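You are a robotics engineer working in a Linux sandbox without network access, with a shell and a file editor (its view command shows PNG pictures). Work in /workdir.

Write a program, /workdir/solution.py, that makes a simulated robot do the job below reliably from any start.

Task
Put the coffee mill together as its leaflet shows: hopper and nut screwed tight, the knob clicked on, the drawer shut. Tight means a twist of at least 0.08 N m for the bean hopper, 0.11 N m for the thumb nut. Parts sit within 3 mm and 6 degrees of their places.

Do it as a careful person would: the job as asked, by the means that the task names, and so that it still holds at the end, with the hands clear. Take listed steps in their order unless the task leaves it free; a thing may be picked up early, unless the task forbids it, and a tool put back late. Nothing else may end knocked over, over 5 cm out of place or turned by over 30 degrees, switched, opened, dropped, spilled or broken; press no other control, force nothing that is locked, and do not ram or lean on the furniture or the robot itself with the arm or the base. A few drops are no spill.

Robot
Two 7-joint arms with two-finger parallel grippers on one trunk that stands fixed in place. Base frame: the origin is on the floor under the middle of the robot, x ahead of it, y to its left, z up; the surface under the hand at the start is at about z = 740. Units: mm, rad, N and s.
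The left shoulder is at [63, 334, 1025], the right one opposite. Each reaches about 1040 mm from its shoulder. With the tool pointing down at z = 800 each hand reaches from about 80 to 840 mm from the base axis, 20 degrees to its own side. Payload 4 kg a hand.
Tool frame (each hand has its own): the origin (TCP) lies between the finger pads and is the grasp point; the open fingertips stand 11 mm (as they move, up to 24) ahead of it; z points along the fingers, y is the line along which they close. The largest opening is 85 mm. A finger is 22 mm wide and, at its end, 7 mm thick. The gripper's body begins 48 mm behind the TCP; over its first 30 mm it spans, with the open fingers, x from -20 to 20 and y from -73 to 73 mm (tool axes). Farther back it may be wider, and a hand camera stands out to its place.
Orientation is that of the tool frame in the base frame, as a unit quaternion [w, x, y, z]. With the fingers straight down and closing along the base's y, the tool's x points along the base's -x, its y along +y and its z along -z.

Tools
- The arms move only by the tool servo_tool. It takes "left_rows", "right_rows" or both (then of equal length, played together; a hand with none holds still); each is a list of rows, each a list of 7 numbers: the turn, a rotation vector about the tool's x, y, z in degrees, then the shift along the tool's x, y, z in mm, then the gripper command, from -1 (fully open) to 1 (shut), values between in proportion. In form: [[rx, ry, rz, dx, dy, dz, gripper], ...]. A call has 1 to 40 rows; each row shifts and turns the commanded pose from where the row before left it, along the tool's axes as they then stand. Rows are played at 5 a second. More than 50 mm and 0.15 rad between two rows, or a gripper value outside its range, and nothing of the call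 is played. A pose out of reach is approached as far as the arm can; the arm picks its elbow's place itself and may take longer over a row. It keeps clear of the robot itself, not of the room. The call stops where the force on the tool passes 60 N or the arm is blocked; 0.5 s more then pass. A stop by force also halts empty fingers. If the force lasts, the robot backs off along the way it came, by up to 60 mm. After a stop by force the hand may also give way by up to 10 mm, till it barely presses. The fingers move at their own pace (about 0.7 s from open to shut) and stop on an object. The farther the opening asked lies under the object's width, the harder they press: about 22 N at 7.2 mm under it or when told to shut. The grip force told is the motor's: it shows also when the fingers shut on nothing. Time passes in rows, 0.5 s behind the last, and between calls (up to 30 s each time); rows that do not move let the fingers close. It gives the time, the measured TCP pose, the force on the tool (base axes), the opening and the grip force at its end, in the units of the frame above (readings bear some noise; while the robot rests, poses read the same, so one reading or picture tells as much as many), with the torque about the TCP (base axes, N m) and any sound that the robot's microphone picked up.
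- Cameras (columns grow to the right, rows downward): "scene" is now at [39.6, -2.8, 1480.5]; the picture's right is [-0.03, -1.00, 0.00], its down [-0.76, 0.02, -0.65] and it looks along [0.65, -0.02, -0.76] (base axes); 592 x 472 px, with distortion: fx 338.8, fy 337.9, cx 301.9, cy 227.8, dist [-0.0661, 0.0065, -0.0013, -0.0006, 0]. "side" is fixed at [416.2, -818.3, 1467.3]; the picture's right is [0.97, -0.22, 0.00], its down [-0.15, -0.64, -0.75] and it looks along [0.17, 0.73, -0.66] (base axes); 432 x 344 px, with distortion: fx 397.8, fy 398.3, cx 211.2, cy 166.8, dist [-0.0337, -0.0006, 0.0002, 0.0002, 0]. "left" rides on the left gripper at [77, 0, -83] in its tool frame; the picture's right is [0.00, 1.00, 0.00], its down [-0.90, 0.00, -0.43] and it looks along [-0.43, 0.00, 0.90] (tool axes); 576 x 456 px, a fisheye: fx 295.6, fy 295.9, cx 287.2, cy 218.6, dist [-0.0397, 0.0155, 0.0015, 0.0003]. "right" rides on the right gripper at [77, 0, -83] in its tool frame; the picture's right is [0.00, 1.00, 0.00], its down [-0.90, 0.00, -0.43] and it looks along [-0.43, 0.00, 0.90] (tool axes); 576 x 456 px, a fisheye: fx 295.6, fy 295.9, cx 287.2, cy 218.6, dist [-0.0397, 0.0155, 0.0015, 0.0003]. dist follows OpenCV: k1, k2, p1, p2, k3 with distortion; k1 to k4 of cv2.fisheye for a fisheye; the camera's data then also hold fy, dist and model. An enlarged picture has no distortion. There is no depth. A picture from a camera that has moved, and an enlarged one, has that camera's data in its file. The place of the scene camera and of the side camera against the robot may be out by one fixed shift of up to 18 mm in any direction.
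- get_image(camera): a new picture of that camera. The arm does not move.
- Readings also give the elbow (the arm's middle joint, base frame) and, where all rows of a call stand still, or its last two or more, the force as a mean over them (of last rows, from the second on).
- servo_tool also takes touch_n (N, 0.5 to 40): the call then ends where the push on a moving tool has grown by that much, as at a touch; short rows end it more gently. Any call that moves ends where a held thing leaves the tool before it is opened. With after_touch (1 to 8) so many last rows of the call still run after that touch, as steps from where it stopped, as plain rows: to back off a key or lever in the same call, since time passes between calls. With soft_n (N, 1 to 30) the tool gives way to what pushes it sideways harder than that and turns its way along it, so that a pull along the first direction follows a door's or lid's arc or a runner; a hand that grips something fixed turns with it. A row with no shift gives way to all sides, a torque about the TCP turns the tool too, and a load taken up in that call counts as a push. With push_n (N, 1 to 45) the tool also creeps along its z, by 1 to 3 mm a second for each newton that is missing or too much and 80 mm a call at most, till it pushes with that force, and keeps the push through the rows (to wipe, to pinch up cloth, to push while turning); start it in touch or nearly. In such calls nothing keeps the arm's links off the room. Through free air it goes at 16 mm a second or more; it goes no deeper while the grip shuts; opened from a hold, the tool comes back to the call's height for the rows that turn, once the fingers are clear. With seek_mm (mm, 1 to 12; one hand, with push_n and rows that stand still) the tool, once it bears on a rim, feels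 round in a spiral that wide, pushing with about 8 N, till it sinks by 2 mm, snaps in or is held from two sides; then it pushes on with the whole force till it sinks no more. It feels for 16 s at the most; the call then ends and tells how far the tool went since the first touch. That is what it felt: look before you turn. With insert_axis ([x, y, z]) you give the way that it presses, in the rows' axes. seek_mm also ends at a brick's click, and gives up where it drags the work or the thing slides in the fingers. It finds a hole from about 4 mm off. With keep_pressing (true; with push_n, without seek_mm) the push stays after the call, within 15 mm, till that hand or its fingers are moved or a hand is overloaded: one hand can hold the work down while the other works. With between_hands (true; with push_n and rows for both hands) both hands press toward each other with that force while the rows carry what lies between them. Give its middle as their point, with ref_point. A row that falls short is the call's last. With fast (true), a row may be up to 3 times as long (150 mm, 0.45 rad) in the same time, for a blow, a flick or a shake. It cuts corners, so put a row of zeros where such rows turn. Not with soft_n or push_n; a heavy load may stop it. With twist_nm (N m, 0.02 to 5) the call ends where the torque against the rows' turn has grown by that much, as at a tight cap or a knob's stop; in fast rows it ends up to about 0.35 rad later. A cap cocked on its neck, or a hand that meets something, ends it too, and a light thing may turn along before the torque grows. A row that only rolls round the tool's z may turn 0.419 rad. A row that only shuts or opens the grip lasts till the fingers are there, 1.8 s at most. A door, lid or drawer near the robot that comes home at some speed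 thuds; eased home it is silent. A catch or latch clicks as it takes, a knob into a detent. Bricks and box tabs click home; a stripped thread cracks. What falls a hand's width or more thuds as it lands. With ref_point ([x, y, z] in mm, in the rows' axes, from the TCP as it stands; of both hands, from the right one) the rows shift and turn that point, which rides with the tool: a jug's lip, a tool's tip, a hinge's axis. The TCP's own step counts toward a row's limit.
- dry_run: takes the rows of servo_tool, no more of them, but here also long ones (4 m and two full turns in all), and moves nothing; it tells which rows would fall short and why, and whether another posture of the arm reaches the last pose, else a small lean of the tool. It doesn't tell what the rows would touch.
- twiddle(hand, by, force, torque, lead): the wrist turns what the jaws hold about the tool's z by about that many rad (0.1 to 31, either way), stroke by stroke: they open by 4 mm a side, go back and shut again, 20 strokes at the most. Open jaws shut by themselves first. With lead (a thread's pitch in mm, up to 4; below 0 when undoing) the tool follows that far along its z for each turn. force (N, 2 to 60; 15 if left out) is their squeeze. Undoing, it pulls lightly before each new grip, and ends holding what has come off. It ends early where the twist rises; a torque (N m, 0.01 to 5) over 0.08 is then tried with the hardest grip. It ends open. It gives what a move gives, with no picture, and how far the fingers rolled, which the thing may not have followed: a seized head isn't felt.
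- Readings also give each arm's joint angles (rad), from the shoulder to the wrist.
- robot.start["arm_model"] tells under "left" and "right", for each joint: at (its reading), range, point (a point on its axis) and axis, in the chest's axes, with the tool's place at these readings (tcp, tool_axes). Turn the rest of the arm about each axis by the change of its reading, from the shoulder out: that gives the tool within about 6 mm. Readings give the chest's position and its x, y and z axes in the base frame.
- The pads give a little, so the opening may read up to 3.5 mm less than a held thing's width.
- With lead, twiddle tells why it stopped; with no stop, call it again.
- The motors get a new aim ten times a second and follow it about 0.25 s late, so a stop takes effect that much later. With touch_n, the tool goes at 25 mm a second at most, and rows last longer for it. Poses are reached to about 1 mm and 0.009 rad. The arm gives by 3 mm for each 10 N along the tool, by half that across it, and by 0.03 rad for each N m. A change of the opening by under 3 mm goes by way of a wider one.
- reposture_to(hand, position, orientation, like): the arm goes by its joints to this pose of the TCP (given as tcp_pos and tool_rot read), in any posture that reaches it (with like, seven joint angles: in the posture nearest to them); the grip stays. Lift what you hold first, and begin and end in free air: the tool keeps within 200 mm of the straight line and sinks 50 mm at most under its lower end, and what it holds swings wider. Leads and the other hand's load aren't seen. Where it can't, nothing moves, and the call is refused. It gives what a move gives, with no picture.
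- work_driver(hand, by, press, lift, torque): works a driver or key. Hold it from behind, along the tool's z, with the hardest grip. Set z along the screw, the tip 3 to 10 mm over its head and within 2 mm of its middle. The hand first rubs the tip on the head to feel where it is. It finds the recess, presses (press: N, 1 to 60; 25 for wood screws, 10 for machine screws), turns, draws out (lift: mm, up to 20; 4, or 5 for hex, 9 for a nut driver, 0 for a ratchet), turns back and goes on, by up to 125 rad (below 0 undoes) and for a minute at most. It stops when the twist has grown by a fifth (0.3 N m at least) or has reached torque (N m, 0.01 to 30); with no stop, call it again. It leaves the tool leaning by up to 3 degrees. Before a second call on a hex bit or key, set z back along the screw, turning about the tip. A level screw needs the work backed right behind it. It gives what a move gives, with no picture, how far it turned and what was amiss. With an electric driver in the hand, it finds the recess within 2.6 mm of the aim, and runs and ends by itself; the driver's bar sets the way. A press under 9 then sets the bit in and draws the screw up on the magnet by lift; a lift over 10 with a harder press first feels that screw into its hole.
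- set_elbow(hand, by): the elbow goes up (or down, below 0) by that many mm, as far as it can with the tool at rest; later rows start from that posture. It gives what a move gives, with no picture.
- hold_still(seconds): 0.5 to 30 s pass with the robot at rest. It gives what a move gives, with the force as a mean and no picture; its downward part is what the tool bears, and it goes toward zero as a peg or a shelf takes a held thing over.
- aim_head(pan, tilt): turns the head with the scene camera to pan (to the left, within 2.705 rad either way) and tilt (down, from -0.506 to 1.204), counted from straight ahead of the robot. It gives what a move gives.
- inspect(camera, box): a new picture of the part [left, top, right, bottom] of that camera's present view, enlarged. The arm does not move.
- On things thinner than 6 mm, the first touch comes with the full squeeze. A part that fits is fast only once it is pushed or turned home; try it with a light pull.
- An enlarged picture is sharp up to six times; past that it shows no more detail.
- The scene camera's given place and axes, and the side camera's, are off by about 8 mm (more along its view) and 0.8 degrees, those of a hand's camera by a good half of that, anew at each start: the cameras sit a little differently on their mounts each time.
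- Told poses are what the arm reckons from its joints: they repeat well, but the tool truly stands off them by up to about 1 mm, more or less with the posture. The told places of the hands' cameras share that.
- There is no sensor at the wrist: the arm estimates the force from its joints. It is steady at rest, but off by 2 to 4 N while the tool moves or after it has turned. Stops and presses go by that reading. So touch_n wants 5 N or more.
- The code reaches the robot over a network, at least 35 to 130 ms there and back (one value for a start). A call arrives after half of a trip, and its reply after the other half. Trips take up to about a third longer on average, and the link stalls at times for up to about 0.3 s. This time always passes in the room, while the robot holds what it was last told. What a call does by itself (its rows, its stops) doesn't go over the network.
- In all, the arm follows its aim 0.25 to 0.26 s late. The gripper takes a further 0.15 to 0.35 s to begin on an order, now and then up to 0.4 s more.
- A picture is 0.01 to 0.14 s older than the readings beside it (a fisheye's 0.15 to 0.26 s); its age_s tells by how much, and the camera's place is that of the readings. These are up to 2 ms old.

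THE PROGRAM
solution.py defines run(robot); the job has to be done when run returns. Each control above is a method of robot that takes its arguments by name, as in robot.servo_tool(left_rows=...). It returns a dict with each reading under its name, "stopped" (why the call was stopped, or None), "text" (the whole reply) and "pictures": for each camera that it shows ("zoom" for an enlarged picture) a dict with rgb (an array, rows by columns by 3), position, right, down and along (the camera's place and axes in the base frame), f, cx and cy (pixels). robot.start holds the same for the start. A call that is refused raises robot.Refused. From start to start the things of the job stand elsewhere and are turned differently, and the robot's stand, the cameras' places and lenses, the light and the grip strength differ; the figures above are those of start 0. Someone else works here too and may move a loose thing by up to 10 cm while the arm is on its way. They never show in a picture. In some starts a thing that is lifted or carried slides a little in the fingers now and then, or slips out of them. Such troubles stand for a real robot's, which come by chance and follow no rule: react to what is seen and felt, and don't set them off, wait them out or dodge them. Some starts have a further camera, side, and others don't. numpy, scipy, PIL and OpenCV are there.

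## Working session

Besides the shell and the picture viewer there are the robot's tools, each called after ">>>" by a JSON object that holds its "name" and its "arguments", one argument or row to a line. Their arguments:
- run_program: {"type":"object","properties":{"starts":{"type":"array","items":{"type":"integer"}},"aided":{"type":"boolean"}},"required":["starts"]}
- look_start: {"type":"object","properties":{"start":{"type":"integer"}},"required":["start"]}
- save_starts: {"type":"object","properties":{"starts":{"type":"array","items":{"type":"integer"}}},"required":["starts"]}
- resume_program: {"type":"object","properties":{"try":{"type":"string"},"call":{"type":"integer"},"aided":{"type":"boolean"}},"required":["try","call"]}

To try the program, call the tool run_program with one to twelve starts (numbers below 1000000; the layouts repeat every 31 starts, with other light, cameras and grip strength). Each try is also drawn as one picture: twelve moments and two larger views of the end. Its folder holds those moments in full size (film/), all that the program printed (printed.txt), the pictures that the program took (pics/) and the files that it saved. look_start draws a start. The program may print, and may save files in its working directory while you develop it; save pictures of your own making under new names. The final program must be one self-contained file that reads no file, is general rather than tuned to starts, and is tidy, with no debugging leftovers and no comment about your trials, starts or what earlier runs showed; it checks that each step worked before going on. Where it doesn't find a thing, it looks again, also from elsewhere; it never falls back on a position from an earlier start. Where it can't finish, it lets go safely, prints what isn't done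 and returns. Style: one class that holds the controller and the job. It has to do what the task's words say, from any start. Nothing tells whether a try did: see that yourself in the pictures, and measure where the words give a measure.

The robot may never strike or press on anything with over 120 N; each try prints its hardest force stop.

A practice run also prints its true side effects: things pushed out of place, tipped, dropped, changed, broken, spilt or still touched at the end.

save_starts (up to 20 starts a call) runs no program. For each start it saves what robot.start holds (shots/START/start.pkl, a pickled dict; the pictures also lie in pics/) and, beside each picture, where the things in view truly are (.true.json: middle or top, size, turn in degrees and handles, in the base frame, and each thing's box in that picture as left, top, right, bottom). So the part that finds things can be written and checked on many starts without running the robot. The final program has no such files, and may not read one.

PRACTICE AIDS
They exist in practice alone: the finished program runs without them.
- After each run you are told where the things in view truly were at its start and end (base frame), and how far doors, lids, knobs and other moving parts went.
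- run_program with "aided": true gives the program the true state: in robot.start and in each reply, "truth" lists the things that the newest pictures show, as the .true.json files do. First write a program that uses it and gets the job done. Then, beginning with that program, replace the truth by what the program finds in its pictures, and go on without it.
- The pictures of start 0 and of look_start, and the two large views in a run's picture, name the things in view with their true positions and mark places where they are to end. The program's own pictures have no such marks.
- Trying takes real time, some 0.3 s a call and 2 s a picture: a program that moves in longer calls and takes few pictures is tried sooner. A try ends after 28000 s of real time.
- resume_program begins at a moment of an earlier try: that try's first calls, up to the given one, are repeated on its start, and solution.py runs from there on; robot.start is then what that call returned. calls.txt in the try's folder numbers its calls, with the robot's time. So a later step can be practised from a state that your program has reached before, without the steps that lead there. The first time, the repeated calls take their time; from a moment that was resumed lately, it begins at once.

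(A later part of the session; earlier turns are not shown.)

```bash
cd /workdir; ls; wc -l src/*.py; cat dev/final.sh; cat dev/build.sh; cat dev/main.py; ls runs | tail -20
```

```text
dev
pics
runs
shots
solution.py
src
start0
tr.py
  381 src/a_geom.py
  254 src/b_models.py
  130 src/c_arm.py
  279 src/e_ctl.py
  185 src/f_find.py
  293 src/g_hold.py
  317 src/h_job.py
 1839 total
#!/bin/bash
# builds the final solution.py: no dev lines
cd /workdir
cat src/[a-z]_*.py | grep -vE '^ *(say\(|self\.snap\()' > solution.py
python3 -c "import ast;ast.parse(open('solution.py').read())" && ! grep -nE '^ *while |say\(|self\.true\(' solution.py; wc -l solution.py; date
#!/bin/bash
# usage: build.sh <watchdog seconds> <dev file>...   (dev build with a hard real-time watchdog)
cd /workdir; w=$1; shift
cat src/[a-z]_*.py "$@" > solution.py
cat >> solution.py <<F

_run = run
def run(robot):
    import threading, os, sys
    def bark():
        print('WATCHDOG', flush=True); os._exit(3)
    t = threading.Timer($w, bark); t.daemon = True; t.start()
    try: _run(robot)
    finally: t.cancel()
F
python3 -c "import ast;ast.parse(open('solution.py').read())" && ! grep -n '^ *while ' solution.py; date


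import pickle, time, traceback
np.set_printoptions(precision=1, suppress=True, linewidth=250)
LONG = {'mill case': 'case', 'grounds drawer': 'drawer', 'burr ring': 'ring', 'burr spindle': 'spindle', 'bean hopper': 'hopper',
        'bearing bush': 'bush', 'grind setter': 'setter', 'crank': 'crank', 'thumb nut': 'nut', 'crank knob': 'knob'}
OUT = open('out.txt', 'w', buffering=1)
def say(*a): print(*a, file=OUT)
class Dev(CoffeeMillJob):
    truth = {}
    done = 0
    def true(self, n):
        t = self.truth.get(n)
        return f"<{' '.join('%d' % v for v in t['centre'])} y{t['yaw']:.0f} t{t['tilt']}>" if t else ''
    def call(self, tool, **a):
        robot = self.robot
        class R:
            def __getattr__(_, k):
                def f(**a):
                    r = getattr(robot, k)(**a)
                    for t in r.get('truth', []) or []:
                        if t['name'] in LONG: self.truth[LONG[t['name']]] = t
                    if r.get('stopped') and 'as was asked' not in r['stopped'] and 'asked for' not in r['stopped']: say('    STOP', self.calls, tool, r['stopped'][:150])
                    if k not in ('inspect', 'set_elbow', 'get_image'):
                        for l in r['text'].split('\n'):
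                            if any(w in l.lower() for w in ('heard', 'sound', 'click', 'thud', 'crack', 'reach', 'slid', 'slip', 'short')): say('    TEXT', self.calls, l[:170])
                    return r
                return f
        self.robot = R()
        try: return super().call(tool, **a)
        finally: self.robot = robot
    def look(self, *a, **k):
        v = super().look(*a, **k)
        pickle.dump(dict({k: x for k, x in v.items() if k not in ('rgb', 'cache', 'screens')}, png=cv2.imencode('.png', v['rgb'])[1], call=self.calls, hand=a[0], mount=self.mount[a[0]],
                         held=self.held[a[0]], opening=self.opening(a[0]), places=dict(self.places), joined=list(self.joined)), self.film); self.film.flush()
        return v
    def snap(self, label):
        self.done += 1
        self.play('left', [], rest=1)
        S = {k: v for k, v in self.__dict__.items() if k not in ('robot', 'now', 'lens', 'film')}
        S['lens'] = {h: dict(self.lens[h], rgb=self.lens[h]['rgb'].shape) for h in HANDS}
        pickle.dump(S, open(f'state_{self.done}.pkl', 'wb'))
        say('== DONE', self.done, label, 'call', self.calls, 'clock', self.now['clock'], 'real', round(time.time() - T0))
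        if self.done == globals().get('UNTIL'): raise SystemExit
    def steps(self): return super().steps()[self.done:]
    def persist(self, label, step):
        try: return super().persist(label, step)
        except TimeoutError: say('TIMEOUT'); raise
        except Exception: say(traceback.format_exc()); raise
def run(robot):
    global T0
    T0 = time.time()
    robot.start.setdefault('pictures', {})
    j = Dev(robot)
    if 'STATE' in globals():
        import base64
        S = pickle.loads(base64.b64decode(STATE))
        S['lens'] = {h: dict(l, rgb=np.zeros(l['rgb'], np.uint8)) for h, l in S['lens'].items()}
        j.__dict__.update(S)
    j.film = open('views.pkl', 'wb')
    try: j.run()
    except SystemExit: pass
020_start10
020_start14
020_start17
020_start3
020_start5
020_start7
020_start8
020_start9
021_start5
022_start0
022_start14
022_start17
022_start32
022_start33
022_start35
022_start37
022_start42
022_start43
022_start47
022_start9
```

```bash
cd /workdir; cat src/a_geom.py src/b_models.py src/c_arm.py
```

```text
import contextlib
import functools
import itertools

import cv2
import numpy as np
from scipy.spatial.transform import Rotation

# ---------------------------------------------------------------- poses (4 x 4; mm and degrees)

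X, Y, Z = np.eye(3)
TABLE = 740.0


def unit(v):
    return v / np.maximum(np.linalg.norm(v, axis=-1, keepdims=True), 1e-9)


def pose(position=(0, 0, 0), rotation=np.eye(3)):
    T = np.eye(4)
    T[:3, :3], T[:3, 3] = rotation, position
    return T


def shift(x=0.0, y=0.0, z=0.0):
    return pose((x, y, z))


def turn(axis, degrees):
    return pose(rotation=Rotation.from_rotvec(np.radians(degrees) * unit(np.asarray(axis, float))).as_matrix())


def inv(T):
    return pose(-T[:3, :3].T @ T[:3, 3], T[:3, :3].T)


def trued(T):
    """T without the rounding errors that long products gather."""
    return pose(T[:3, 3], Rotation.from_matrix(T[:3, :3]).as_matrix())


def apply(T, points):
    return np.asarray(points, float) @ T[:3, :3].T + T[:3, 3]


def rotvec(T):
    return np.degrees(Rotation.from_matrix(T[:3, :3]).as_rotvec())


def dot(a, b):
    return (a * b).sum(-1)


def angle_between(a, b):
    return np.degrees(np.arccos(np.clip(dot(unit(a), unit(b)), -1, 1)))


def swing(a, b):
    """The shortest turn that takes direction a to direction b."""
    axis = np.cross(a, b)
    return turn(axis if np.linalg.norm(axis) > 1e-9 else np.cross(a, a[[1, 2, 0]] + X), angle_between(a, b))


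def nudged(T, step):
    """T shifted by step[:3] and turned about its own origin by the rotation vector step[3:]."""
    return pose(T[:3, 3] + step[:3], Rotation.from_rotvec(np.radians(step[3:])).as_matrix() @ T[:3, :3])


def heading(v):
    return np.degrees(np.arctan2(v[1], v[0]))


def wrap(degrees, period=360.0):
    return (degrees + period / 2) % period - period / 2


def tilt(T):
    return angle_between(T[:3, 2], Z)


def levelled(T):
    return pose(T[:3, 3], (swing(T[:3, 2], Z) @ T)[:3, :3])


DOWN = turn(Y, 180)


def tool_pose(position, yaw, lean=0.0, toward=0.0):
    """Fingers down, camera on the robot's side at yaw 0; the fingers lean by `lean` toward a heading."""
    return pose(position) @ turn(turn(Z, toward)[:3, 1], -lean) @ turn(Z, yaw) @ DOWN


# ---------------------------------------------------------------- solids and their visible edges

CELL = 0.2


def solid(polygon, heights, place, cut):
    polygon = np.asarray(polygon, float)
    filled = np.where((polygon[:, :1] == 0) & (heights is None), polygon - [1, 0], polygon)
    corner = filled.min(0) - 1
    mask = np.zeros(np.ceil((filled.max(0) + 1 - corner) / CELL).astype(int)[::-1], np.uint8)
    cv2.fillPoly(mask, [np.round((filled - corner) / CELL * 16).astype(np.int32)], 1, shift=4)
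    mask = (cv2.dilate if cut else cv2.erode)(mask, np.ones((3, 3), np.uint8))
    return dict(polygon=polygon, heights=heights, place=place, back=inv(place), cut=cut, mask=mask > 0, corner=corner,
                creases={})


def lathe(profile, place=np.eye(4), cut=False):
    """A solid of revolution about z from its closed (radius, height) profile."""
    return solid(profile, None, place, cut)


def rod(radius, low, high, place=np.eye(4), cut=False):
    return lathe([(0, low), (radius, low), (radius, high), (0, high)], place, cut)


def prism(polygon, low, high, place=np.eye(4), cut=False):
    return solid(polygon, (low, high), place, cut)


def box(xs, ys, zs, place=np.eye(4), cut=False):
    return prism([(xs[0], ys[0]), (xs[1], ys[0]), (xs[1], ys[1]), (xs[0], ys[1])], *zs, place, cut)


def inside(model, points):
    """Which of the points (in the model's frame) lie within it; cuts take away from the solids before them."""
    columns = np.ones((4, points.size // 3), np.float32)
    columns[:3] = points.reshape(-1, 3).T
    result = np.zeros(columns.shape[1], bool)
    for s in model:
        x, y, z = s['back'][:3].astype(np.float32) @ columns
        across = (np.sqrt(x * x + y * y), z) if s['heights'] is None else (x, y)
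        column, row = [np.clip((value - float(corner)) / CELL + 0.5, 0, count - 1).astype(np.int32)
                       for value, corner, count in zip(across, s['corner'], s['mask'].shape[::-1])]
        hit = s['mask'].take(row * s['mask'].shape[1] + column)
        if s['heights'] is not None:
            margin = -CELL if s['cut'] else CELL
            hit &= (z > s['heights'][0] + margin) & (z < s['heights'][1] - margin)
        result = result & ~hit if s['cut'] else result | hit
    return result.reshape(points.shape[:-1])


def line(a, b, spacing):
    """Points on a line, each followed by the line's direction."""
    way = np.subtract(b, a)
    count = int(np.sqrt(way @ way) / spacing + 0.37)
    return np.hstack([a + np.outer((np.arange(count) + 0.5) / max(count, 1), way), np.tile(unit(way), (count, 1))])


def creases(s, spacing):
    if spacing not in s['creases']:
        found = []
        for a, b in zip(s['polygon'], np.roll(s['polygon'], -1, 0)):
            if s['heights'] is not None:
                found += [line((*a, z), (*b, z), spacing) for z in s['heights']]
                found.append(line((*a, s['heights'][0]), (*a, s['heights'][1]), spacing))
            elif a[0] > 0:
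                t = np.linspace(0, 2 * np.pi, int(2 * np.pi * a[0] / spacing) + 4, endpoint=False)
                found.append(np.c_[a[0] * np.cos(t), a[0] * np.sin(t), 0 * t + a[1], -np.sin(t), np.cos(t), 0 * t])
        s['creases'][spacing] = np.vstack(found)
    return s['creases'][spacing]


def contours(s, eye, spacing):
    found = []
    for a, b in zip(s['polygon'], np.roll(s['polygon'], -1, 0)) if s['heights'] is None else ():
        if abs(b[1] - a[1]) > spacing / 2 and max(a[0], b[0]) > 0:
            c = (a[0] + (b[0] - a[0]) * (eye[2] - a[1]) / (b[1] - a[1])) / (np.hypot(eye[0], eye[1]) + 1e-9)
            for t in np.arctan2(eye[1], eye[0]) + np.array([-1, 1]) * np.arccos(c) if abs(c) < 1 else ():
                found.append(line(*[(r * np.cos(t), r * np.sin(t), z) for r, z in (a, b)], spacing))
    return found


def edges(model, eye, spacing):
    """Points on the model's creases and on its contours as seen from the eye, with their tangents."""
    found = [np.vstack([creases(s, spacing), *contours(s, apply(s['back'], eye), spacing)]) for s in model]
    return (np.vstack([apply(s['place'], f[:, :3]) for s, f in zip(model, found)]),
            np.vstack([f[:, 3:] @ s['place'][:3, :3].T for s, f in zip(model, found)]))


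SIGHT_STEPS = np.r_[0.5, 1, 1.6, 2.3, 3:20:1.5, 20:60:2.5, 60:170:5]


def unhidden(model, points, eye):
    sight = points[:, None] + unit(eye - points)[:, None] * SIGHT_STEPS[:, None]
    return ~inside(model, sight).any(1)


# ---------------------------------------------------------------- pictures

def pixels(view, points):
    q = apply(inv(view['eye']), points)
    depth = np.maximum(q[..., 2:], 1.0)
    return q[..., :2] / depth * view['f'] + view['centre']


def shifted_pixels(view, points, shifts):
    """The pixels of all the points for each of the shifts."""
    own = apply(inv(view['eye']), points).T.astype(np.float32)
    moved = (shifts @ view['eye'][:3, :3]).T.astype(np.float32)
    x, y, depth = (np.add.outer(a, b) for a, b in zip(moved, own))
    scale = float(view['f']) / np.maximum(depth, 1)
    return cv2.merge([x * scale + float(view['centre'][0]), y * scale + float(view['centre'][1])])


FIXED_POINT = 4096


def layer(make):
    """Keeps a picture that is derived from a view with that view, in fixed point to save room."""
    def kept(view, *settings):
        key = make, *settings
        if key not in view['cache']:
            view['cache'][key] = (make(view, *settings) * FIXED_POINT).astype(np.int16)
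        return view['cache'][key]
    return kept


def sample(image, uv):
    """The values of a layer at these pixels."""
    uv = np.asarray(uv, np.float32)
    rows = uv.reshape(-1, *uv.shape[-2:]) if uv.ndim > 1 else uv[None, None]
    values = [cv2.remap(image, rows[i:i + 30000], None, cv2.INTER_LINEAR, borderMode=cv2.BORDER_REPLICATE)
              for i in range(0, len(rows), 30000)]
    return np.concatenate(values).reshape(uv.shape[:-1] + image.shape[2:]) * np.float32(1 / FIXED_POINT)


def logarithm(view, blur):
    """The picture's logarithm, in which an edge is as strong in shade as in light."""
    return np.log(cv2.GaussianBlur(view['rgb'].astype(np.float32), (0, 0), blur) + 14)


smoothed = layer(logarithm)


def outline(model, T, view, spacing, screens=()):
    """The edge points of a model at T that the view shows: their places, pixels and pixel normals."""
    eye = view['eye'][:3, 3]
    own_eye = apply(inv(T), eye)
    p, t = edges(model, own_eye, spacing)
    seen = unhidden(model, p, own_eye)
    p, t = apply(T, p[seen]), t[seen] @ T[:3, :3].T
    uv = pixels(view, p)
    seen = (uv > 4).all(1) & (uv < np.array(view['rgb'].shape[1::-1]) - 5).all(1)
    seen &= apply(inv(view['eye']), p)[:, 2] > 10
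    for other, place in [*screens, *view['screens']]:
        seen[seen] = unhidden(other, apply(inv(place), p[seen]), apply(inv(place), eye))
    p, t, uv = p[seen], t[seen], uv[seen]
    along = unit(pixels(view, p + 0.1 * t) - uv)
    return p, uv, np.c_[-along[:, 1], along[:, 0]]


def edge_offsets(view, p, uv, normal, reach):
    """For each edge point, how far (mm) along its normal the picture's edge lies, and how plain that edge is."""
    scale = view['f'] / apply(inv(view['eye']), p)[:, 2]
    step = max(reach * np.median(scale) / 5, 0.7)
    image = smoothed(view, 1 if step < 1.5 else 2 if step < 3 else 3)
    k = np.arange(-13, 14)
    line = uv[:, None] + normal[:, None] * (k * step)[:, None]
    aside = np.c_[normal[:, 1], -normal[:, 0]][:, None] * max(2.0, step)
    profile = (sample(image, line) + sample(image, line + aside) + sample(image, line - aside)) / 3
    slope = np.linalg.norm(profile[:, 2:] - profile[:, :-2], axis=2) * max(1.0, 1.5 / step)
    before, here, after = slope[:, :-2], slope[:, 1:-1], slope[:, 2:]
    plain = here ** 2 / (here ** 2 + 0.08 ** 2)
    merit = plain * here ** 0.25 * np.exp(-0.5 * (k[2:-2] / 5) ** 2) * (here >= before) * (here >= after)
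    best = np.arange(len(p)), merit.argmax(1)
    fine = 0.5 * (after[best] - before[best]) / np.maximum(2 * here[best] - before[best] - after[best], 1e-6)
    return (k[2:-2][best[1]] + np.clip(fine, -0.5, 0.5)) * step / scale, plain[best] * (merit[best] > 0), scale


def fit(pairs, T, slack, reaches=(3, 2, 1.3, 0.8, 0.5, 0.35), spacing=1.5, screens=()):
    """Moves a thing from T till its edges lie on those of the pictures; pairs holds a model and a view of it each.

    slack: how far T may be off (three shifts, three turns). Gives the pose and the share of edges found.
    """
    start, stiffness, share = T, 1 / np.square(np.maximum(slack, 1e-3)), 0.0
    for reach in reaches:
        rates, offsets, weights = [], [], []
        for model, view in pairs:
            p, uv, normal = outline(model, T, view, spacing, screens)
            if len(p) < 5:
                continue
            offset, plain, scale = edge_offsets(view, p, uv, normal, reach)
            push = np.stack([((pixels(view, p + 0.01 * a) - uv) * normal).sum(1) / scale / 0.01 for a in (X, Y, Z)], 1)
            rates.append(np.c_[push, np.radians(np.cross(p - T[:3, 3], push))])
            offsets.append(offset)
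            weights.append(plain)
        if not rates:
            return start, 0.0
        J, offset, plain = np.vstack(rates), np.concatenate(offsets), np.concatenate(weights)
        gone = np.r_[T[:3, 3] - start[:3, 3], rotvec(T @ inv(start))]
        step, miss = np.zeros(6), offset
        for _ in range(6):
            w = plain / (1 + (miss / (0.6 * reach)) ** 2) ** 2 * min(1.0, 60 / len(J)) / reach ** 2
            step = np.linalg.solve(J.T * w @ J + np.diag(stiffness), J.T * w @ offset - stiffness * gone)
            miss = offset - J @ step
        T = nudged(T, step)
        share = float(np.mean(plain * np.exp(-0.5 * (miss / (0.7 * reach)) ** 2)))
    return T, share


@layer
def edge_field(view, spread):
    """Edge strength and doubled direction at each pixel, spread over so many pixels."""
    blur = 1 if spread < 3 else 2 if spread < 8 else 3
    gy, gx = np.gradient(logarithm(view, blur), axis=(0, 1))
    xx, yy, xy = (np.einsum('ijk,ijk->ij', a, b) for a, b in ((gx, gx), (gy, gy), (gx, gy)))
    field = np.dstack([xx - yy, 2 * xy]) / (xx + yy + 0.035 ** 2 / blur)[..., None]
    return np.clip(cv2.GaussianBlur(field, (0, 0), spread) * max(1.0, spread / blur / 1.5), -7, 7)


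def warmth(view):
    return np.subtract(*logarithm(view, 2).transpose(2, 0, 1)[::2])


@layer
def tint(view, colour):
    """How well each pixel agrees with a colour, from 0 to 1, judged against the table's."""
    warm, light = warmth(view) - float(view['neutral']), logarithm(view, 2).mean(2)
    yellow, blue = np.clip((warm - 0.2) / 0.25, 0, 1), np.clip((-warm - 0.08) / 0.12, 0, 1)
    if colour == 'black':
        return np.clip((np.median(light) - light - 0.3 - 0.5 * blue) / 0.5, 0, 1) * (1 - yellow)
    if colour == 'steel':
        size = int(view['f'] / (view['eye'][2, 3] - TABLE) * 6) * 2 + 1
        contrast = cv2.morphologyEx(logarithm(view, 2), cv2.MORPH_GRADIENT, np.ones((size, size), np.uint8)).max(2)
        return np.clip((contrast - 0.1) / 0.2, 0, 1) * (1 - yellow)
    return yellow if colour == 'warm' else blue


def free(view):
    """A layer that is 1 where the picture is open to the search, 0 at its border and where something known is."""
    if 'free' not in view:
        view['free'] = np.pad(np.full(np.array(view['rgb'].shape[:2]) - 4, FIXED_POINT, np.int16), 2)
    return view['free']


def cover(view, points):
    outer = cv2.convexHull(np.clip(pixels(view, points), -3000, 3000).astype(np.int32))
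    cv2.fillConvexPoly(free(view), outer, 0)
    cv2.polylines(free(view), [outer], True, 0, 5)


def edge_merits(model, T, views, shifts, tolerance, spacing, screens=()):
    """How well the model's edges match the pictures' when it is moved from T by each of the shifts."""
    total, count, most = np.zeros(len(shifts)), np.zeros(len(shifts)), 25
    for view in views:
        p, uv, normal = outline(model, T, view, spacing, screens)
        if len(p):
            spread = tolerance * view['f'] / apply(inv(view['eye']), p.mean(0))[2]
            field = edge_field(view, np.exp(round(np.log(spread) * 3) / 3))
            doubled = np.c_[normal[:, 0] ** 2 - normal[:, 1] ** 2, 2 * normal[:, 0] * normal[:, 1]]
            uv = shifted_pixels(view, p, shifts)
            shown = sample(free(view), uv)
            total += (sample(field, uv) * shown[..., None]).reshape(len(shifts), -1) @ doubled.astype(np.float32).ravel()
            count, most = count + shown.sum(1), max(most, len(p))
    return total / np.maximum(count, most)


def matches(model, poses, views, shifts, tolerance, spacing, screens=()):
    """Each of these poses moved by the shift that suits it best; those that match the pictures best come first."""
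< truncated lines 362-504 >
...range(least, most + 1, step)
            for a in np.linspace(0, 360, max(1, round(360 * np.sin(np.radians(angle)) / step)), endpoint=False)]


def attitudes(name, fallen):
    """The ways in which a part may rest: on its foot or nearly, or else fallen over."""
    if name == 'crank':
        leans = [turn(X, a) @ turn(Y, b) for a in (-135, -90, -45, 45, 90, 135, 180) for b in (0, -10 * (a == 180))] if fallen else tips(0, 13, 13)
    elif name in ('case', 'drawer'):
        leans = [turn(axis, a) for axis in (X, Y) for a in (-12, 12)] if fallen else [np.eye(4)]
        if name == 'drawer' and fallen:
            leans += [turn(Y, 90) @ turn(Z, -3), turn(Y, -90) @ turn(Z, 3), turn(X, -90), turn(X, 184)]
    elif name == 'spindle':
        leans = tips(82, 98, 5.3) if fallen else [np.eye(4)]
    elif fallen:
        leans = tips(37.5, 90 if name in ('ring', 'setter') else 180, 13)
    else:
        leans = tips(0, 14, 7) if name == 'hopper' else tips(0, 12 if name == 'setter' else 24, 12)
    return [turn(Z, yaw) @ lean for yaw in YAWS.get(name, (0,)) for lean in leans]


def resting(name, attitude, spot):
    """The pose of a part in this attitude with its middle over a spot and its lowest point on the table."""
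    T = attitude @ pose(-MIDDLE[name])
    return shift(spot[0], spot[1], TABLE - apply(T, SKIN[name])[:, 2].min()) @ T


def above_table(name, T):
    """T, raised where the part would sink into the table."""
    return shift(z=max(0.0, TABLE - 0.3 - apply(T, SKIN[name])[:, 2].min())) @ T


def search(name, views, turns, spot, reach, tolerance, least_colour):
    """For each attitude, the best pose of a part near a spot, with its merit; the best come first."""
    levels = (0,) if name in ('case', 'board') else (0, 8, 16) if name == 'setter' else (0, 8, 15, 22) if name == 'crank' else (0, 8) if tolerance > 2 else (0, 4, 8)
    shifts = np.array([(x, y, z) for x, y in grid(1.25 * tolerance, reach, reach) for z in levels])
    found = []
    for attitude in turns:
        T = resting(name, attitude, spot)
        colour = colour_merits(apply(T, CORE[name][:16]), COLOUR[name], views, shifts)
        likely = np.flatnonzero(colour >= max(least_colour, colour.max() - 0.35))
        if len(likely):
            spacing = np.clip(RADIUS[name] / 7, 3, 14)
            merits = (colour[likely] + 0.1) * (0.15 + edge_merits(MODEL[name], T, views, shifts[likely], tolerance, spacing))
            found.append((merits.max(), pose(shifts[likely[merits.argmax()]]) @ T))
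    return sorted(found, key=lambda option: -option[0])


def showing(views, point, size):
    return [view for view in views if sample(free(view), pixels(view, point + grid(size, size, size, 0))).any()]


def proof(name, T, views):
    """How plainly the wide pictures that hold all of a part show it at T, each allowed a small error of its own."""
    seen = [sample(free(view), pixels(view, apply(T, CORE[name]))).mean() for view in views]
    chosen = [view for view, share in zip(views, seen) if share > max(0.5, max(seen) - 0.1)][:4]
    shares = [settle(name, T, [view], (), (1.5, 1, 0.7), (1.5, 1.5, 0.3, 2, 2, 1))[1] for view in chosen]
    return sum(shares) / (len(shares) + 0.1) * colour_merits(apply(T, CORE[name]), COLOUR[name], views, IN_PLACE)[0]


def scan(name, views, spot, reach, fallen):
    """The likely poses of a part within reach of a spot, with their merits, from wide pictures; the best come first."""
    for view in views:
        view['cache'].clear()
    turns = [turn(Z, yaw) for yaw in YAWS.get(name, (0,)) if name != 'case' or yaw < 90]
    turns += attitudes(name, True)[::1 if name == 'drawer' else 2] if fallen else []
    tolerance, tile = np.clip(RADIUS[name] / 22 * (name != 'spindle'), 1.6, 6), 60 if fallen else max(90, RADIUS[name])
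    rough = []
    for point in [*spot[:2], TABLE + 5 + min(MIDDLE[name][2], 25)] + grid(tile, *np.add(reach, tile / 2), 0):
        near = showing(views, point, tile / 2)
        if (colour_merits(grid(3, 3, 3, 0) + point, COLOUR[name], near, grid(6, tile / 2, tile / 2, 0)) > 0.5).any():
            rough += search(name, near, turns, point, tile / 2 + tolerance, tolerance, 0.4)[:3]
    tried, found = [], []
    for _, T in sorted(rough, key=lambda option: -option[0]):
        middle = apply(T, MIDDLE[name])
        if len(tried) < 10 and sum(np.linalg.norm(middle - other) < 20 for other in tried) < (3 if name in YAWS or fallen else 1):
            tried.append(middle)
            near = showing(views, middle, RADIUS[name] / 2)
            T, _ = settle(name, T, near, (), [*tolerance * np.array([1.5, 1.2, 1, 0.7]), 1.3])
            found.append((proof(name, T, near), T))
    return sorted(found, key=lambda option: -option[0])


def settle(name, T, views, screens, reaches=(3, 2, 1.3, 0.8, 0.5, 0.35), slack=(5, 5, 5, 10, 10, 8)):
    """The pose near T at which a part fits the pictures best, and the share of its edges that they show."""
    centred = placed(MODEL[name], pose(-MIDDLE[name]))
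    T, share = fit([(centred, view) for view in views], T @ pose(MIDDLE[name]), slack, reaches,
                   np.clip(RADIUS[name] / 14, 1.3, 5), screens)
    return T @ pose(-MIDDLE[name]), share


def spun(name, T, views, screens):
    """A part's pose with the turn about its own axis that fits the pictures best."""
    marks = MODEL[name][dict(hopper=2, spindle=1, setter=0)[name]:]
    options = [T @ turn(Z, angle) for angle in SPINS[name]]
    return matches(marks, options, views, IN_PLACE, 0.9 if name == 'hopper' else 0.3, 1.2, screens)[0]


def recognise(name, views, spot, screens, fallen):
    """The pose of a part near a spot, from close pictures, and how surely they show it (1 and over: no doubt)."""
    best = np.eye(4), 0.0
    tolerance = np.clip(RADIUS[name] / 22, 1.3, 4)
    for _, T in search(name, views, attitudes(name, fallen), spot, 12, tolerance, 0.0)[:4]:
        T, _ = settle(name, T, views, screens, tolerance * np.array([1.5, 1.2, 0.9]))
        T, share = settle(name, spun(name, T, views, screens) if name in SPINS else T, views, screens, (1.3, 0.8, 0.5, 0.35))
        best = max(best, (T, share / SURE[name]), key=lambda option: option[1])
    if name in ('crank', 'drawer'):
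        middle = pose(apply(best[0], MIDDLE[name]))
        turns = [middle @ turn(Z, angle) @ inv(middle) @ best[0] for angle in np.arange(-9, 10, 1.5)]
        T, share = settle(name, matches(MODEL[name], turns, views, grid(1.5, 8, 8, 2), 1, 4, screens)[0], views, screens)
        best = max(best, (T, share / SURE[name]), key=lambda option: option[1])
    if name in ROUND and 30 < tilt(best[0]) < 170:
        return best[0] @ turn(Z, heading(best[0][2, :3])), best[1]
    return facing(best[0], views, screens) if name == 'case' and best[1] else best


def facing(T, views, screens):
    """The case's pose with its opening on the side that fits best, and how surely the pictures show it."""
    options = [settle('case', T @ turn(Z, a), views, screens, (3, 2, 1.3, 0.8, 0.5, 0.35), (3, 3, 2, 0.3, 0.3, 2)) for a in SQUARE_ON]
    T, share = max(options, key=lambda option: option[1])
    return T, share / SURE['case']


BENCH = (590, 0), (320, 640)
LEAST_MERIT, LEAST_SURENESS, LEAST_GRIP_SHARE = 0.15, 0.75, 0.22
SEARCH_ORDER = [['drawer'], ['hopper'], ['case'], ['spindle'], ['setter'], ['ring'], ['crank'], ALIKE]
BOARD = slab((-125, 125), (-140, 140), (0, 8))
LEFT_BOARD = [BOARD, post(18, 0, 22, 70, -79)]
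RIGHT_BOARD = [BOARD, slab((-63.5, -54.5), (45, 95), (0, 22)), slab((10.5, 19.5), (45, 95), (0, 22)),
               post(4.5, 0, 22, -70, -81), post(10, 0, 16, 20, -10)]
LEAFLET = [slab((-185, 236), (140, 335), (0, 265))]
LEAFLET_FACE = np.array([(x, y, z) for x in (-185, 236) for y, z in ((140, 0), (335, 0), (260, 265))])

# ---------------------------------------------------------------- the arms

HANDS = ('left', 'right')
SIDE = {'left': 1, 'right': -1}
OTHER = {'left': 'right', 'right': 'left'}
SHOULDER = {hand: np.array([60.0, 330.0 * SIDE[hand], 1025.0]) for hand in HANDS}
UPPER_ARM, FOREARM, WRIST_TO_TCP = 420.9, 314.4, 309.4
SIDE_ROOM = {'left': 420.0, 'right': 650.0}
BOARD_TO_WALL, LINK_WIDTH = 840.0, 85.0
WIDEST = 85.0
MOST_CALLS, ATTEMPTS = 2500, 8
CRAMPED = 1000.0
STROKE = 160.0

# Where to try again when a part stops on a rim: along the pads, across them, and turned (degrees).
PROBES = [(0, 0, 0), (1.6, 0, 5), (-1.6, 0, -5), (0, 1.4, 9), (0, -1.4, -9), (3.2, 0, 0), (-3.2, 0, 0), (4.8, 0, 0), (-4.8, 0, 0)]
CAMERA_SLANT = 25.5
CAMERA_AXES = np.c_[[0, 1, 0], [-0.90283, 0, -0.43], [-0.43, 0, 0.90283]]
TOLD_MOUNT = {'left': pose((76.8, -0.1, -84.2), CAMERA_AXES), 'right': pose((76.8, -0.1, -82.9), CAMERA_AXES)}


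def posture(hand, T):
    """For a tool pose, or an array of them, with the elbow up: the room (about mm) that the joints leave, the last
    joint's angle, and how far the arm stands out to its side."""
    side, shoulder, along_tool = SIDE[hand], SHOULDER[hand], T[..., :3, 2]
    wrist = T[..., :3, 3] - WRIST_TO_TCP * along_tool
    span, way = np.linalg.norm(wrist - shoulder, axis=-1), unit(wrist - shoulder)
    along = np.minimum((UPPER_ARM ** 2 - FOREARM ** 2 + span ** 2) / (2 * span), UPPER_ARM - 1)
    rise = np.sqrt(UPPER_ARM ** 2 - along ** 2)
    elbow = shoulder + along[..., None] * way + rise[..., None] * unit(Z - way[..., 2:] * way)
    bend, hinge = angle_between(wrist - elbow, along_tool), np.cross(wrist - elbow, along_tool)
    roll = -side * np.degrees(np.arctan2(dot(hinge, T[..., :3, 0]), -dot(hinge, T[..., :3, 1])))
    room = np.min([728 - span, span - 290, 3 * (114 - bend), 3 * (bend - 20), 2 * (150 - abs(roll)),
                   200 + side * wrist[..., 1], wrist[..., 0] - 170], axis=0)
    elbow_out = side * elbow[..., 1] + rise * np.sin(np.radians(0.18 * roll))
    return room, roll, np.max([elbow_out, side * wrist[..., 1], side * T[..., 1, 3]], axis=0)


def fingertip(opening):
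    """How far the fingertips stand ahead of the TCP."""
    return np.interp(opening, [0, 20, 40, 60, 85], [24.3, 23.6, 21.6, 18.2, 11.2])


@functools.lru_cache(64)
def hand_points(opening):
    """Points on the outside of the gripper, its camera and the wrist, in the tool frame."""
    tip, half = fingertip(opening), opening / 2
    slabs = [(11, half, half + 7.5, tip), (11, half, half + 7.5, tip - 10), (11, half, half + 12, tip - 20),
             (11, half, half + 15, tip - 32), (19, half * 0.8, half + 21, tip - 44), (20, 0, 62 + half / 4, -50),
             (20, 0, 62 + half / 4, -65), (20, 0, 62 + half / 4, -80)]
    points = [(x, side * y, z) for wide, near, far, z in slabs for x in (-wide, 0, wide) for side in (-1, 1)
              for y in np.linspace(near, far, 2 + int((far - near) / 15))]
    points += [(r * np.cos(t), r * np.sin(t), z) for r, z in ((43, -78), (46, -110), (50, -145), (50, -190), (50, -250))
               for t in np.radians(np.arange(0, 360, 30))]
    points += [(x, y, z) for x, z in ((45, -85), (62, -86), (78, -78), (94, -70), (106, -98), (80, -150), (80, -190))
               for y in (-22, 0, 22)]
    return np.array(points)


def fingers(opening):
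    """A model of the two fingers and their links, in the tool frame."""
    tip, half = fingertip(opening), opening / 2
    side = [(half, tip), (half + 7.5, tip), (half + 15, tip - 32), (half + 24, tip - 44), (64, -70), (0, -70), (0, -48),
            (half * 0.8, -48), (half, tip - 38)]
    across = pose(rotation=np.c_[Y, Z, X])
    return [prism(np.multiply(side, (sign, 1)), -13, 13, across) for sign in (-1, 1)]


def finger_plates(opening):
    """The bright side plates of the fingers that the hand's camera sees."""
    half = (opening + np.interp(opening, [0, 20, 50, 85], [-0.65, 0.77, 0.2, 0])) / 2
    end = fingertip(opening) - 5.2 + np.interp(opening, [0, 20, 50, 85], [-0.29, 0.66, 1.24, 0])
    return [box((12.29, 12.3), (sign * (half + 0.95), sign * (half + 5.96)), (end - 33.7, end)) for sign in (-1, 1)]


@functools.lru_cache(64)
def pad_points(opening):
    """Points that lie close together all over the ends of the fingers, in the tool frame."""
    return np.array([(x * (12.5 if z else 11), side * (opening / 2 + y), fingertip(opening) - z) for side in (-1, 1)
                     for x in np.linspace(-1, 1, 7) for y in (0, 3.7, 7.5) for z in (0, 5, 10, 16, 22)])


@functools.lru_cache(None)
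def grips(name, handy):
    """For each place at which a part can be held: the tool's poses in the part's frame, how poor a grip each is, and
    the width held. The handy ones are those with which the part can be fitted."""
    found = []
    most = 15 if name == 'case' else 45 if handy else 180
    for rank, (point, width, closings, depth) in enumerate(HOLDS[name][:1] if handy else HOLDS[name]):
        leans = {*range(-most, most + 1, 15), -7, 7}
        ways = np.array(list(itertools.product(leans, (0, 2.5, 5), (0,) if name in ('case', 'spindle') else (0, -4, 4))))
        leaning = np.array([turn(Y, lean) @ DOWN @ shift(aside, 0, depth - less - fingertip(width)) for lean, less, aside in ways])
        poses = np.concatenate([shift(*point) @ turn(Z, closing) @ leaning for closing in closings])
        poorness = np.tile(5 * rank + abs(ways) @ [0.2 if handy else 0.07, 2, 0.8], len(closings))
        ends = np.vstack([pad_points(width + 3) + margin for margin in (0, Z, 1.2 * X, -1.2 * X)])
        clear = np.array([not inside(MODEL[name], apply(T, ends)).any() for T in poses])
        found.append((poses[clear], poorness[clear], width))
    return found


def hull_distance(points, T, hull):
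    q, nearest = apply(inv(T), points), np.inf
    for low, high, radius in hull:
        beyond = np.maximum(low - q, q - high)
        across = np.linalg.norm(np.maximum(beyond[:, :2], 0), axis=1) + np.minimum(beyond[:, :2].max(1), 0) - radius
        gap = np.hypot(np.maximum(across, 0), np.maximum(beyond[:, 2], 0)) + np.minimum(np.maximum(across, beyond[:, 2]), 0)
        nearest = min(nearest, gap.min())
    return nearest


def glide(hand, start, goal, step, turn_step=7.5):
    """Poses on the straight way from start to goal, rolling the way round that the last joint allows."""
    tip = swing(start[:3, 2], goal[:3, 2])
    lean = rotvec(tip)
    roll = rotvec(inv(tip @ start) @ goal)[2]

    def at(share, roll):
        rotation = turn(lean + 1e-12, share * np.linalg.norm(lean)) @ start @ turn(Z, share * roll)
        return pose(start[:3, 3] + share * (goal[:3, 3] - start[:3, 3]), rotation[:3, :3])

    def last_joint(roll):
        angles = posture(hand, np.array([at(share, roll) for share in np.linspace(0, 1, 9)]))[1]
        return abs(np.unwrap(angles, period=360)[-1])

    if last_joint(roll) > 190:
        roll = min((roll - 360, roll, roll + 360), key=last_joint)
    distance, bend = np.linalg.norm(goal[:3, 3] - start[:3, 3]), np.linalg.norm(lean)
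    count = int(np.ceil(max(distance / step, np.hypot(bend, roll) / turn_step, 1)))
    return [at((i + 1) / count, roll) for i in range(count)]
```

```bash
cd /workdir; sed -n 360,381p src/a_geom.py; sed -n 1,125p src/b_models.py
```

```text
def matches(model, poses, views, shifts, tolerance, spacing, screens=()):
    """Each of these poses moved by the shift that suits it best; those that match the pictures best come first."""
    merits = np.array([edge_merits(model, T, views, shifts, tolerance, spacing, screens) for T in poses])
    return [pose(shifts[merits[i].argmax()]) @ poses[i] for i in np.argsort(-merits.max(1))]


def colour_merits(points, colour, views, shifts):
    """What share of these points, moved by each of the shifts, the pictures show in that colour."""
    total, count = np.zeros(len(shifts)), np.zeros(len(shifts))
    for view in views:
        uv = shifted_pixels(view, points, shifts)
        shown = sample(free(view), uv)
        total, count = total + (sample(tint(view, colour), uv) * shown).sum(1), count + shown.sum(1)
    return total / np.maximum(count, len(points))


def grid(step, *reaches):
    axes = [np.arange(-int(r / step), int(r / step) + 1) * float(step) for r in reaches]
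    return np.stack(np.meshgrid(*axes, indexing='ij'), -1).reshape(-1, len(reaches))


IN_PLACE = np.zeros((1, 3))


# ---------------------------------------------------------------- the mill's parts (each stands on its z = 0)


def square(half, low, high, cut=False):
    return box((-half, half), (-half, half), (low, high), cut=cut)


def slab(xs, ys, zs, radius=0.0):
    """A hull: a box whose plan is grown by a radius."""
    return np.array([xs[0], ys[0], zs[0]], float), np.array([xs[1], ys[1], zs[1]], float), radius


def post(radius, low, high, x=0.0, y=0.0):
    return slab((x, x), (y, y), (low, high), radius)


TEETH = [(r * np.cos(np.radians(a + d)), r * np.sin(np.radians(a + d)))
         for a in range(0, 360, 30) for r, d in ((16.0, 0), (19.1, 13), (19.1, 17))]

MODEL = dict(
    case=[square(65.8, 4.5, 11.5), box((-54.7, 54.7), (-52.2, 55), (14, 75)), box((-43.2, 43.2), (-52.2, 45), (14, 63.7), cut=True),
          box((-60.7, 60.7), (-57.9, 60.7), (75, 85)), lathe([(0, 85), (26.85, 85), (26.85, 96.6), (25.5, 98), (0, 98)]),
          lathe([(0, 75), (13.5, 75), (13.5, 85), (20.8, 85), (20.8, 97.1), (21.7, 98), (0, 98)], cut=True)],
    drawer=[box((-41.7, 41.7), (-32.3, 61.5), (0, 44.3)), box((-36.8, 36.8), (-32.3, 56.6), (5, 44.3), cut=True),
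            box((-47, 47), (-40.3, -32.3), (0, 51.8)),
            lathe([(0, 40.3), (4, 40.3), (4, 48.7), (9.6, 50.7), (9.6, 59), (6, 62), (0, 62)], shift(z=28.3) @ turn(X, 90))],
    ring=[lathe([(14.3, 0), (18.9, 0), (19.9, 1), (19.9, 23), (18.9, 24), (14.3, 24), (13.3, 23), (13.3, 1)])],
    spindle=[lathe([(0, 0), (13, 0), (13, 8.4), (6.9, 31.7), (5, 31.7), (5, 83.6), (0, 83.6)]), square(3.5, 83.6, 109.5),
             lathe([(0, 109.5), (3, 109.5), (3, 119), (2, 120), (0, 120)])],
    hopper=[lathe([(27.3, 0), (31.7, 0), (31.7, 23.8), (45.7, 60.2), (41.8, 60.2), (28.7, 21.3), (21.8, 21.3), (21.8, 12),
                   (27.3, 12)]),
            lathe([(8.2, 50.5), (15, 50.5), (15, 67.2), (9.4, 67.2), (8.2, 66)]),
            box((14, 42), (-4.5, 4.5), (53.2, 60.2)), box((-42, -14), (-4.5, 4.5), (53.2, 60.2))],
    bush=[lathe([(6.1, 0), (7.05, 0), (7.95, 0.9), (7.95, 12.9), (12.95, 12.9), (12.95, 23.1), (5.2, 23.1), (5.2, 0.9)])],
    setter=[prism(TEETH, 0, 10.1), square(3.93, 0, 9.1, cut=True), square(4.95, 9.1, 10.1, cut=True)],
    crank=[rod(11.9, 0, 15.1), square(3.9, 0, 15.1, cut=True), box((10, 70), (-6.7, 6.7), (0, 7)),
           rod(11.8, 0, 7.5, shift(79.6)), lathe([(0, 7.5), (4.1, 7.5), (4.1, 24.7), (3.3, 25.5), (0, 25.5)], shift(79.6))],
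    nut=[lathe([(0, 12), (3, 12), (3, 0), (12.85, 0), (12.85, 16.2), (9.75, 19.2), (0, 19.2)])],
    knob=[lathe([(0, 19), (4.2, 19), (4.2, 0), (12, 0), (12, 20), (16, 25.8), (16, 33.9), (9, 40), (0, 40)])],
    board=[box((-125, 125), (-140, 140), (0, 8))])
MODEL['housing'] = MODEL['case'][:4]

COLOUR = dict(case='warm', drawer='warm', ring='steel', spindle='steel', hopper='warm', bush='warm', setter='steel',
              crank='black', nut='warm', knob='warm', board='blue')
ALIKE = ('knob', 'bush', 'nut')
ROUND = ('ring', *ALIKE)
SQUARE = ('spindle', 'setter', 'crank')

HULL = dict(
    case=[slab((-66, 66), (-66, 66), (0, 14)), slab((-61, 61), (-58, 61), (0, 86)), post(27, 0, 98)],
    drawer=[slab((-42, 42), (-33, 62), (0, 45)), slab((-47, 47), (-41, -32), (0, 52)), slab((-10, 10), (-62, -40), (18, 38))],
    ring=[post(20, 0, 24)],
    spindle=[post(13, 0, 32), post(5, 0, 120)],
    hopper=[post(32, 0, 24), post(39, 24, 42), post(46, 42, 60), post(15, 0, 67)],
    bush=[post(8, 0, 13), post(13, 13, 23)],
    setter=[post(19, 0, 10)],
    crank=[post(12, 0, 15), slab((0, 80), (-7, 7), (0, 7)), post(12, 0, 8, x=80), post(4, 0, 26, x=80)],
    nut=[post(13, 0, 19)],
    knob=[post(12, 0, 24), post(16, 24, 40)])

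SKIN = {name: edges(model, 1e4 * Z, 16.0 if name in ('case', 'drawer', 'board') else 6.0)[0] for name, model in MODEL.items()}
MIDDLE = {name: np.array([40.0 * (name == 'crank'), 0, skin[:, 2].max() / 2]) for name, skin in SKIN.items()}
RADIUS = {name: np.linalg.norm(skin - MIDDLE[name], axis=1).max() for name, skin in SKIN.items()}


def core(name):
    """Some points within a part."""
    points = np.random.default_rng(0).uniform(SKIN[name].min(0), SKIN[name].max(0), (2000, 3))
    return points[inside(MODEL[name], points)][:40]


CORE = {name: core(name) for name in MODEL}
ANY_WAY, SQUARE_ON, ACROSS = range(0, 360, 15), range(0, 360, 90), (0, 180)

# Where a part can be held: the point between the pads, its width there, the ways to close, the fingertips' depth.
HOLDS = dict(
    case=[((0, 0, 93), 53.8, ANY_WAY, 6.5)],
    drawer=[((0, -36.3, 46), 8.0, ACROSS, 5.5), ((39.2, 5, 36), 4.9, (90, 270), 8.0), ((-39.2, 5, 36), 4.9, (90, 270), 8.0),
            ((0, 59, 36), 4.9, ACROSS, 8.0), ((0, -55, 28.3), 19.2, (90, 270), 8.0)],
    ring=[((0, 0, 18), 39.8, ANY_WAY, 4.0), ((0, 0, 12), 39.8, ANY_WAY, 8.0)],
    spindle=[((0, 0, 98), 7.0, SQUARE_ON, 11.0), ((0, 0, 62), 10.0, ANY_WAY, 8.0)],
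    hopper=[((0, 0, 62), 30.0, ANY_WAY, 8.0), ((0, 0, 11), 63.4, ANY_WAY, 8.0)],
    bush=[((0, 0, 18), 25.9, ANY_WAY, 3.5), ((0, 0, 17), 25.9, ANY_WAY, 8.0), ((0, 0, 5), 15.9, ANY_WAY, 7.0)],
    setter=[((0, 0, 5), 37.4, range(0, 360, 30), 8.0)],
    crank=[((0, 0, 9), 23.8, ANY_WAY, 6.5), ((38, 0, 4), 13.4, ACROSS, 4.5), ((79.6, 0, 22), 8.2, ANY_WAY, 9.0)],
    nut=[((0, 0, 10), 25.7, ANY_WAY, 7.5)],
    knob=[((0, 0, 30), 32.0, ANY_WAY, 8.0), ((0, 0, 9), 24.0, ANY_WAY, 7.0)])

# Where each part belongs, in the leaflet's order and in the frame of the case, whose opening faces -y.
SEAT = dict(case=shift(), drawer=shift(0, -20, 14), ring=shift(z=85), spindle=shift(z=79), hopper=shift(z=85.5),
            bush=shift(z=139.8), setter=shift(z=162.9), crank=shift(z=173), nut=shift(z=188.1), knob=shift(79.6, 0, 180.5))
PIN = np.array([79.6, 0, 20])

# What each part goes onto, and the point of that which it has to meet.
MATE = dict(drawer=('case', 0 * Z), ring=('case', 98 * Z), spindle=('ring', 24 * Z), hopper=('case', 98 * Z), knob=('crank', PIN),
            **dict.fromkeys(('bush', 'setter', 'crank', 'nut'), ('spindle', 110 * Z)))

# How far over its seat a part rests until it is screwed or clicked home.
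PROUD = dict(hopper=6.0, nut=6.2, knob=1.5)

# The threads: pitch, the height of the fingertips on the part, and the twist (N m) at which it is well tight.
THREAD = dict(hopper=(4.0, 61.6, 0.12), nut=(1.0, 3.5, 0.18))

# The room over the case that the hand sweeps as it turns the nut.
NUT_HAND = [post(30, 185, 235), post(75, 235, 275), post(110, 275, 500)]


def placed(model, T):
    return [dict(s, place=T @ s['place'], back=s['back'] @ inv(T)) for s in model]


# ---------------------------------------------------------------- finding parts in pictures

YAWS = dict(case=range(0, 360, 6), drawer=range(0, 360, 8), crank=range(0, 360, 10), setter=(0, 10, 20), board=range(-120, -59, 3))
SPINS = dict(hopper=range(0, 180, 5), spindle=range(0, 90, 6), setter=range(0, 90, 3))
SURE = dict(case=0.33, housing=0.3, drawer=0.38, ring=0.5, spindle=0.4, hopper=0.45, bush=0.6, setter=0.45, crank=0.4, nut=0.55, knob=0.55)


def tips(least, most, step):
    """Turns that tip the z axis all round, by angles in this range."""
    return [turn(turn(Z, a)[:3, 0], angle) for angle in np.arange(least, most + 1, step)
            for a in np.linspace(0, 360, max(1, round(360 * np.sin(np.radians(angle)) / step)), endpoint=False)]
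```

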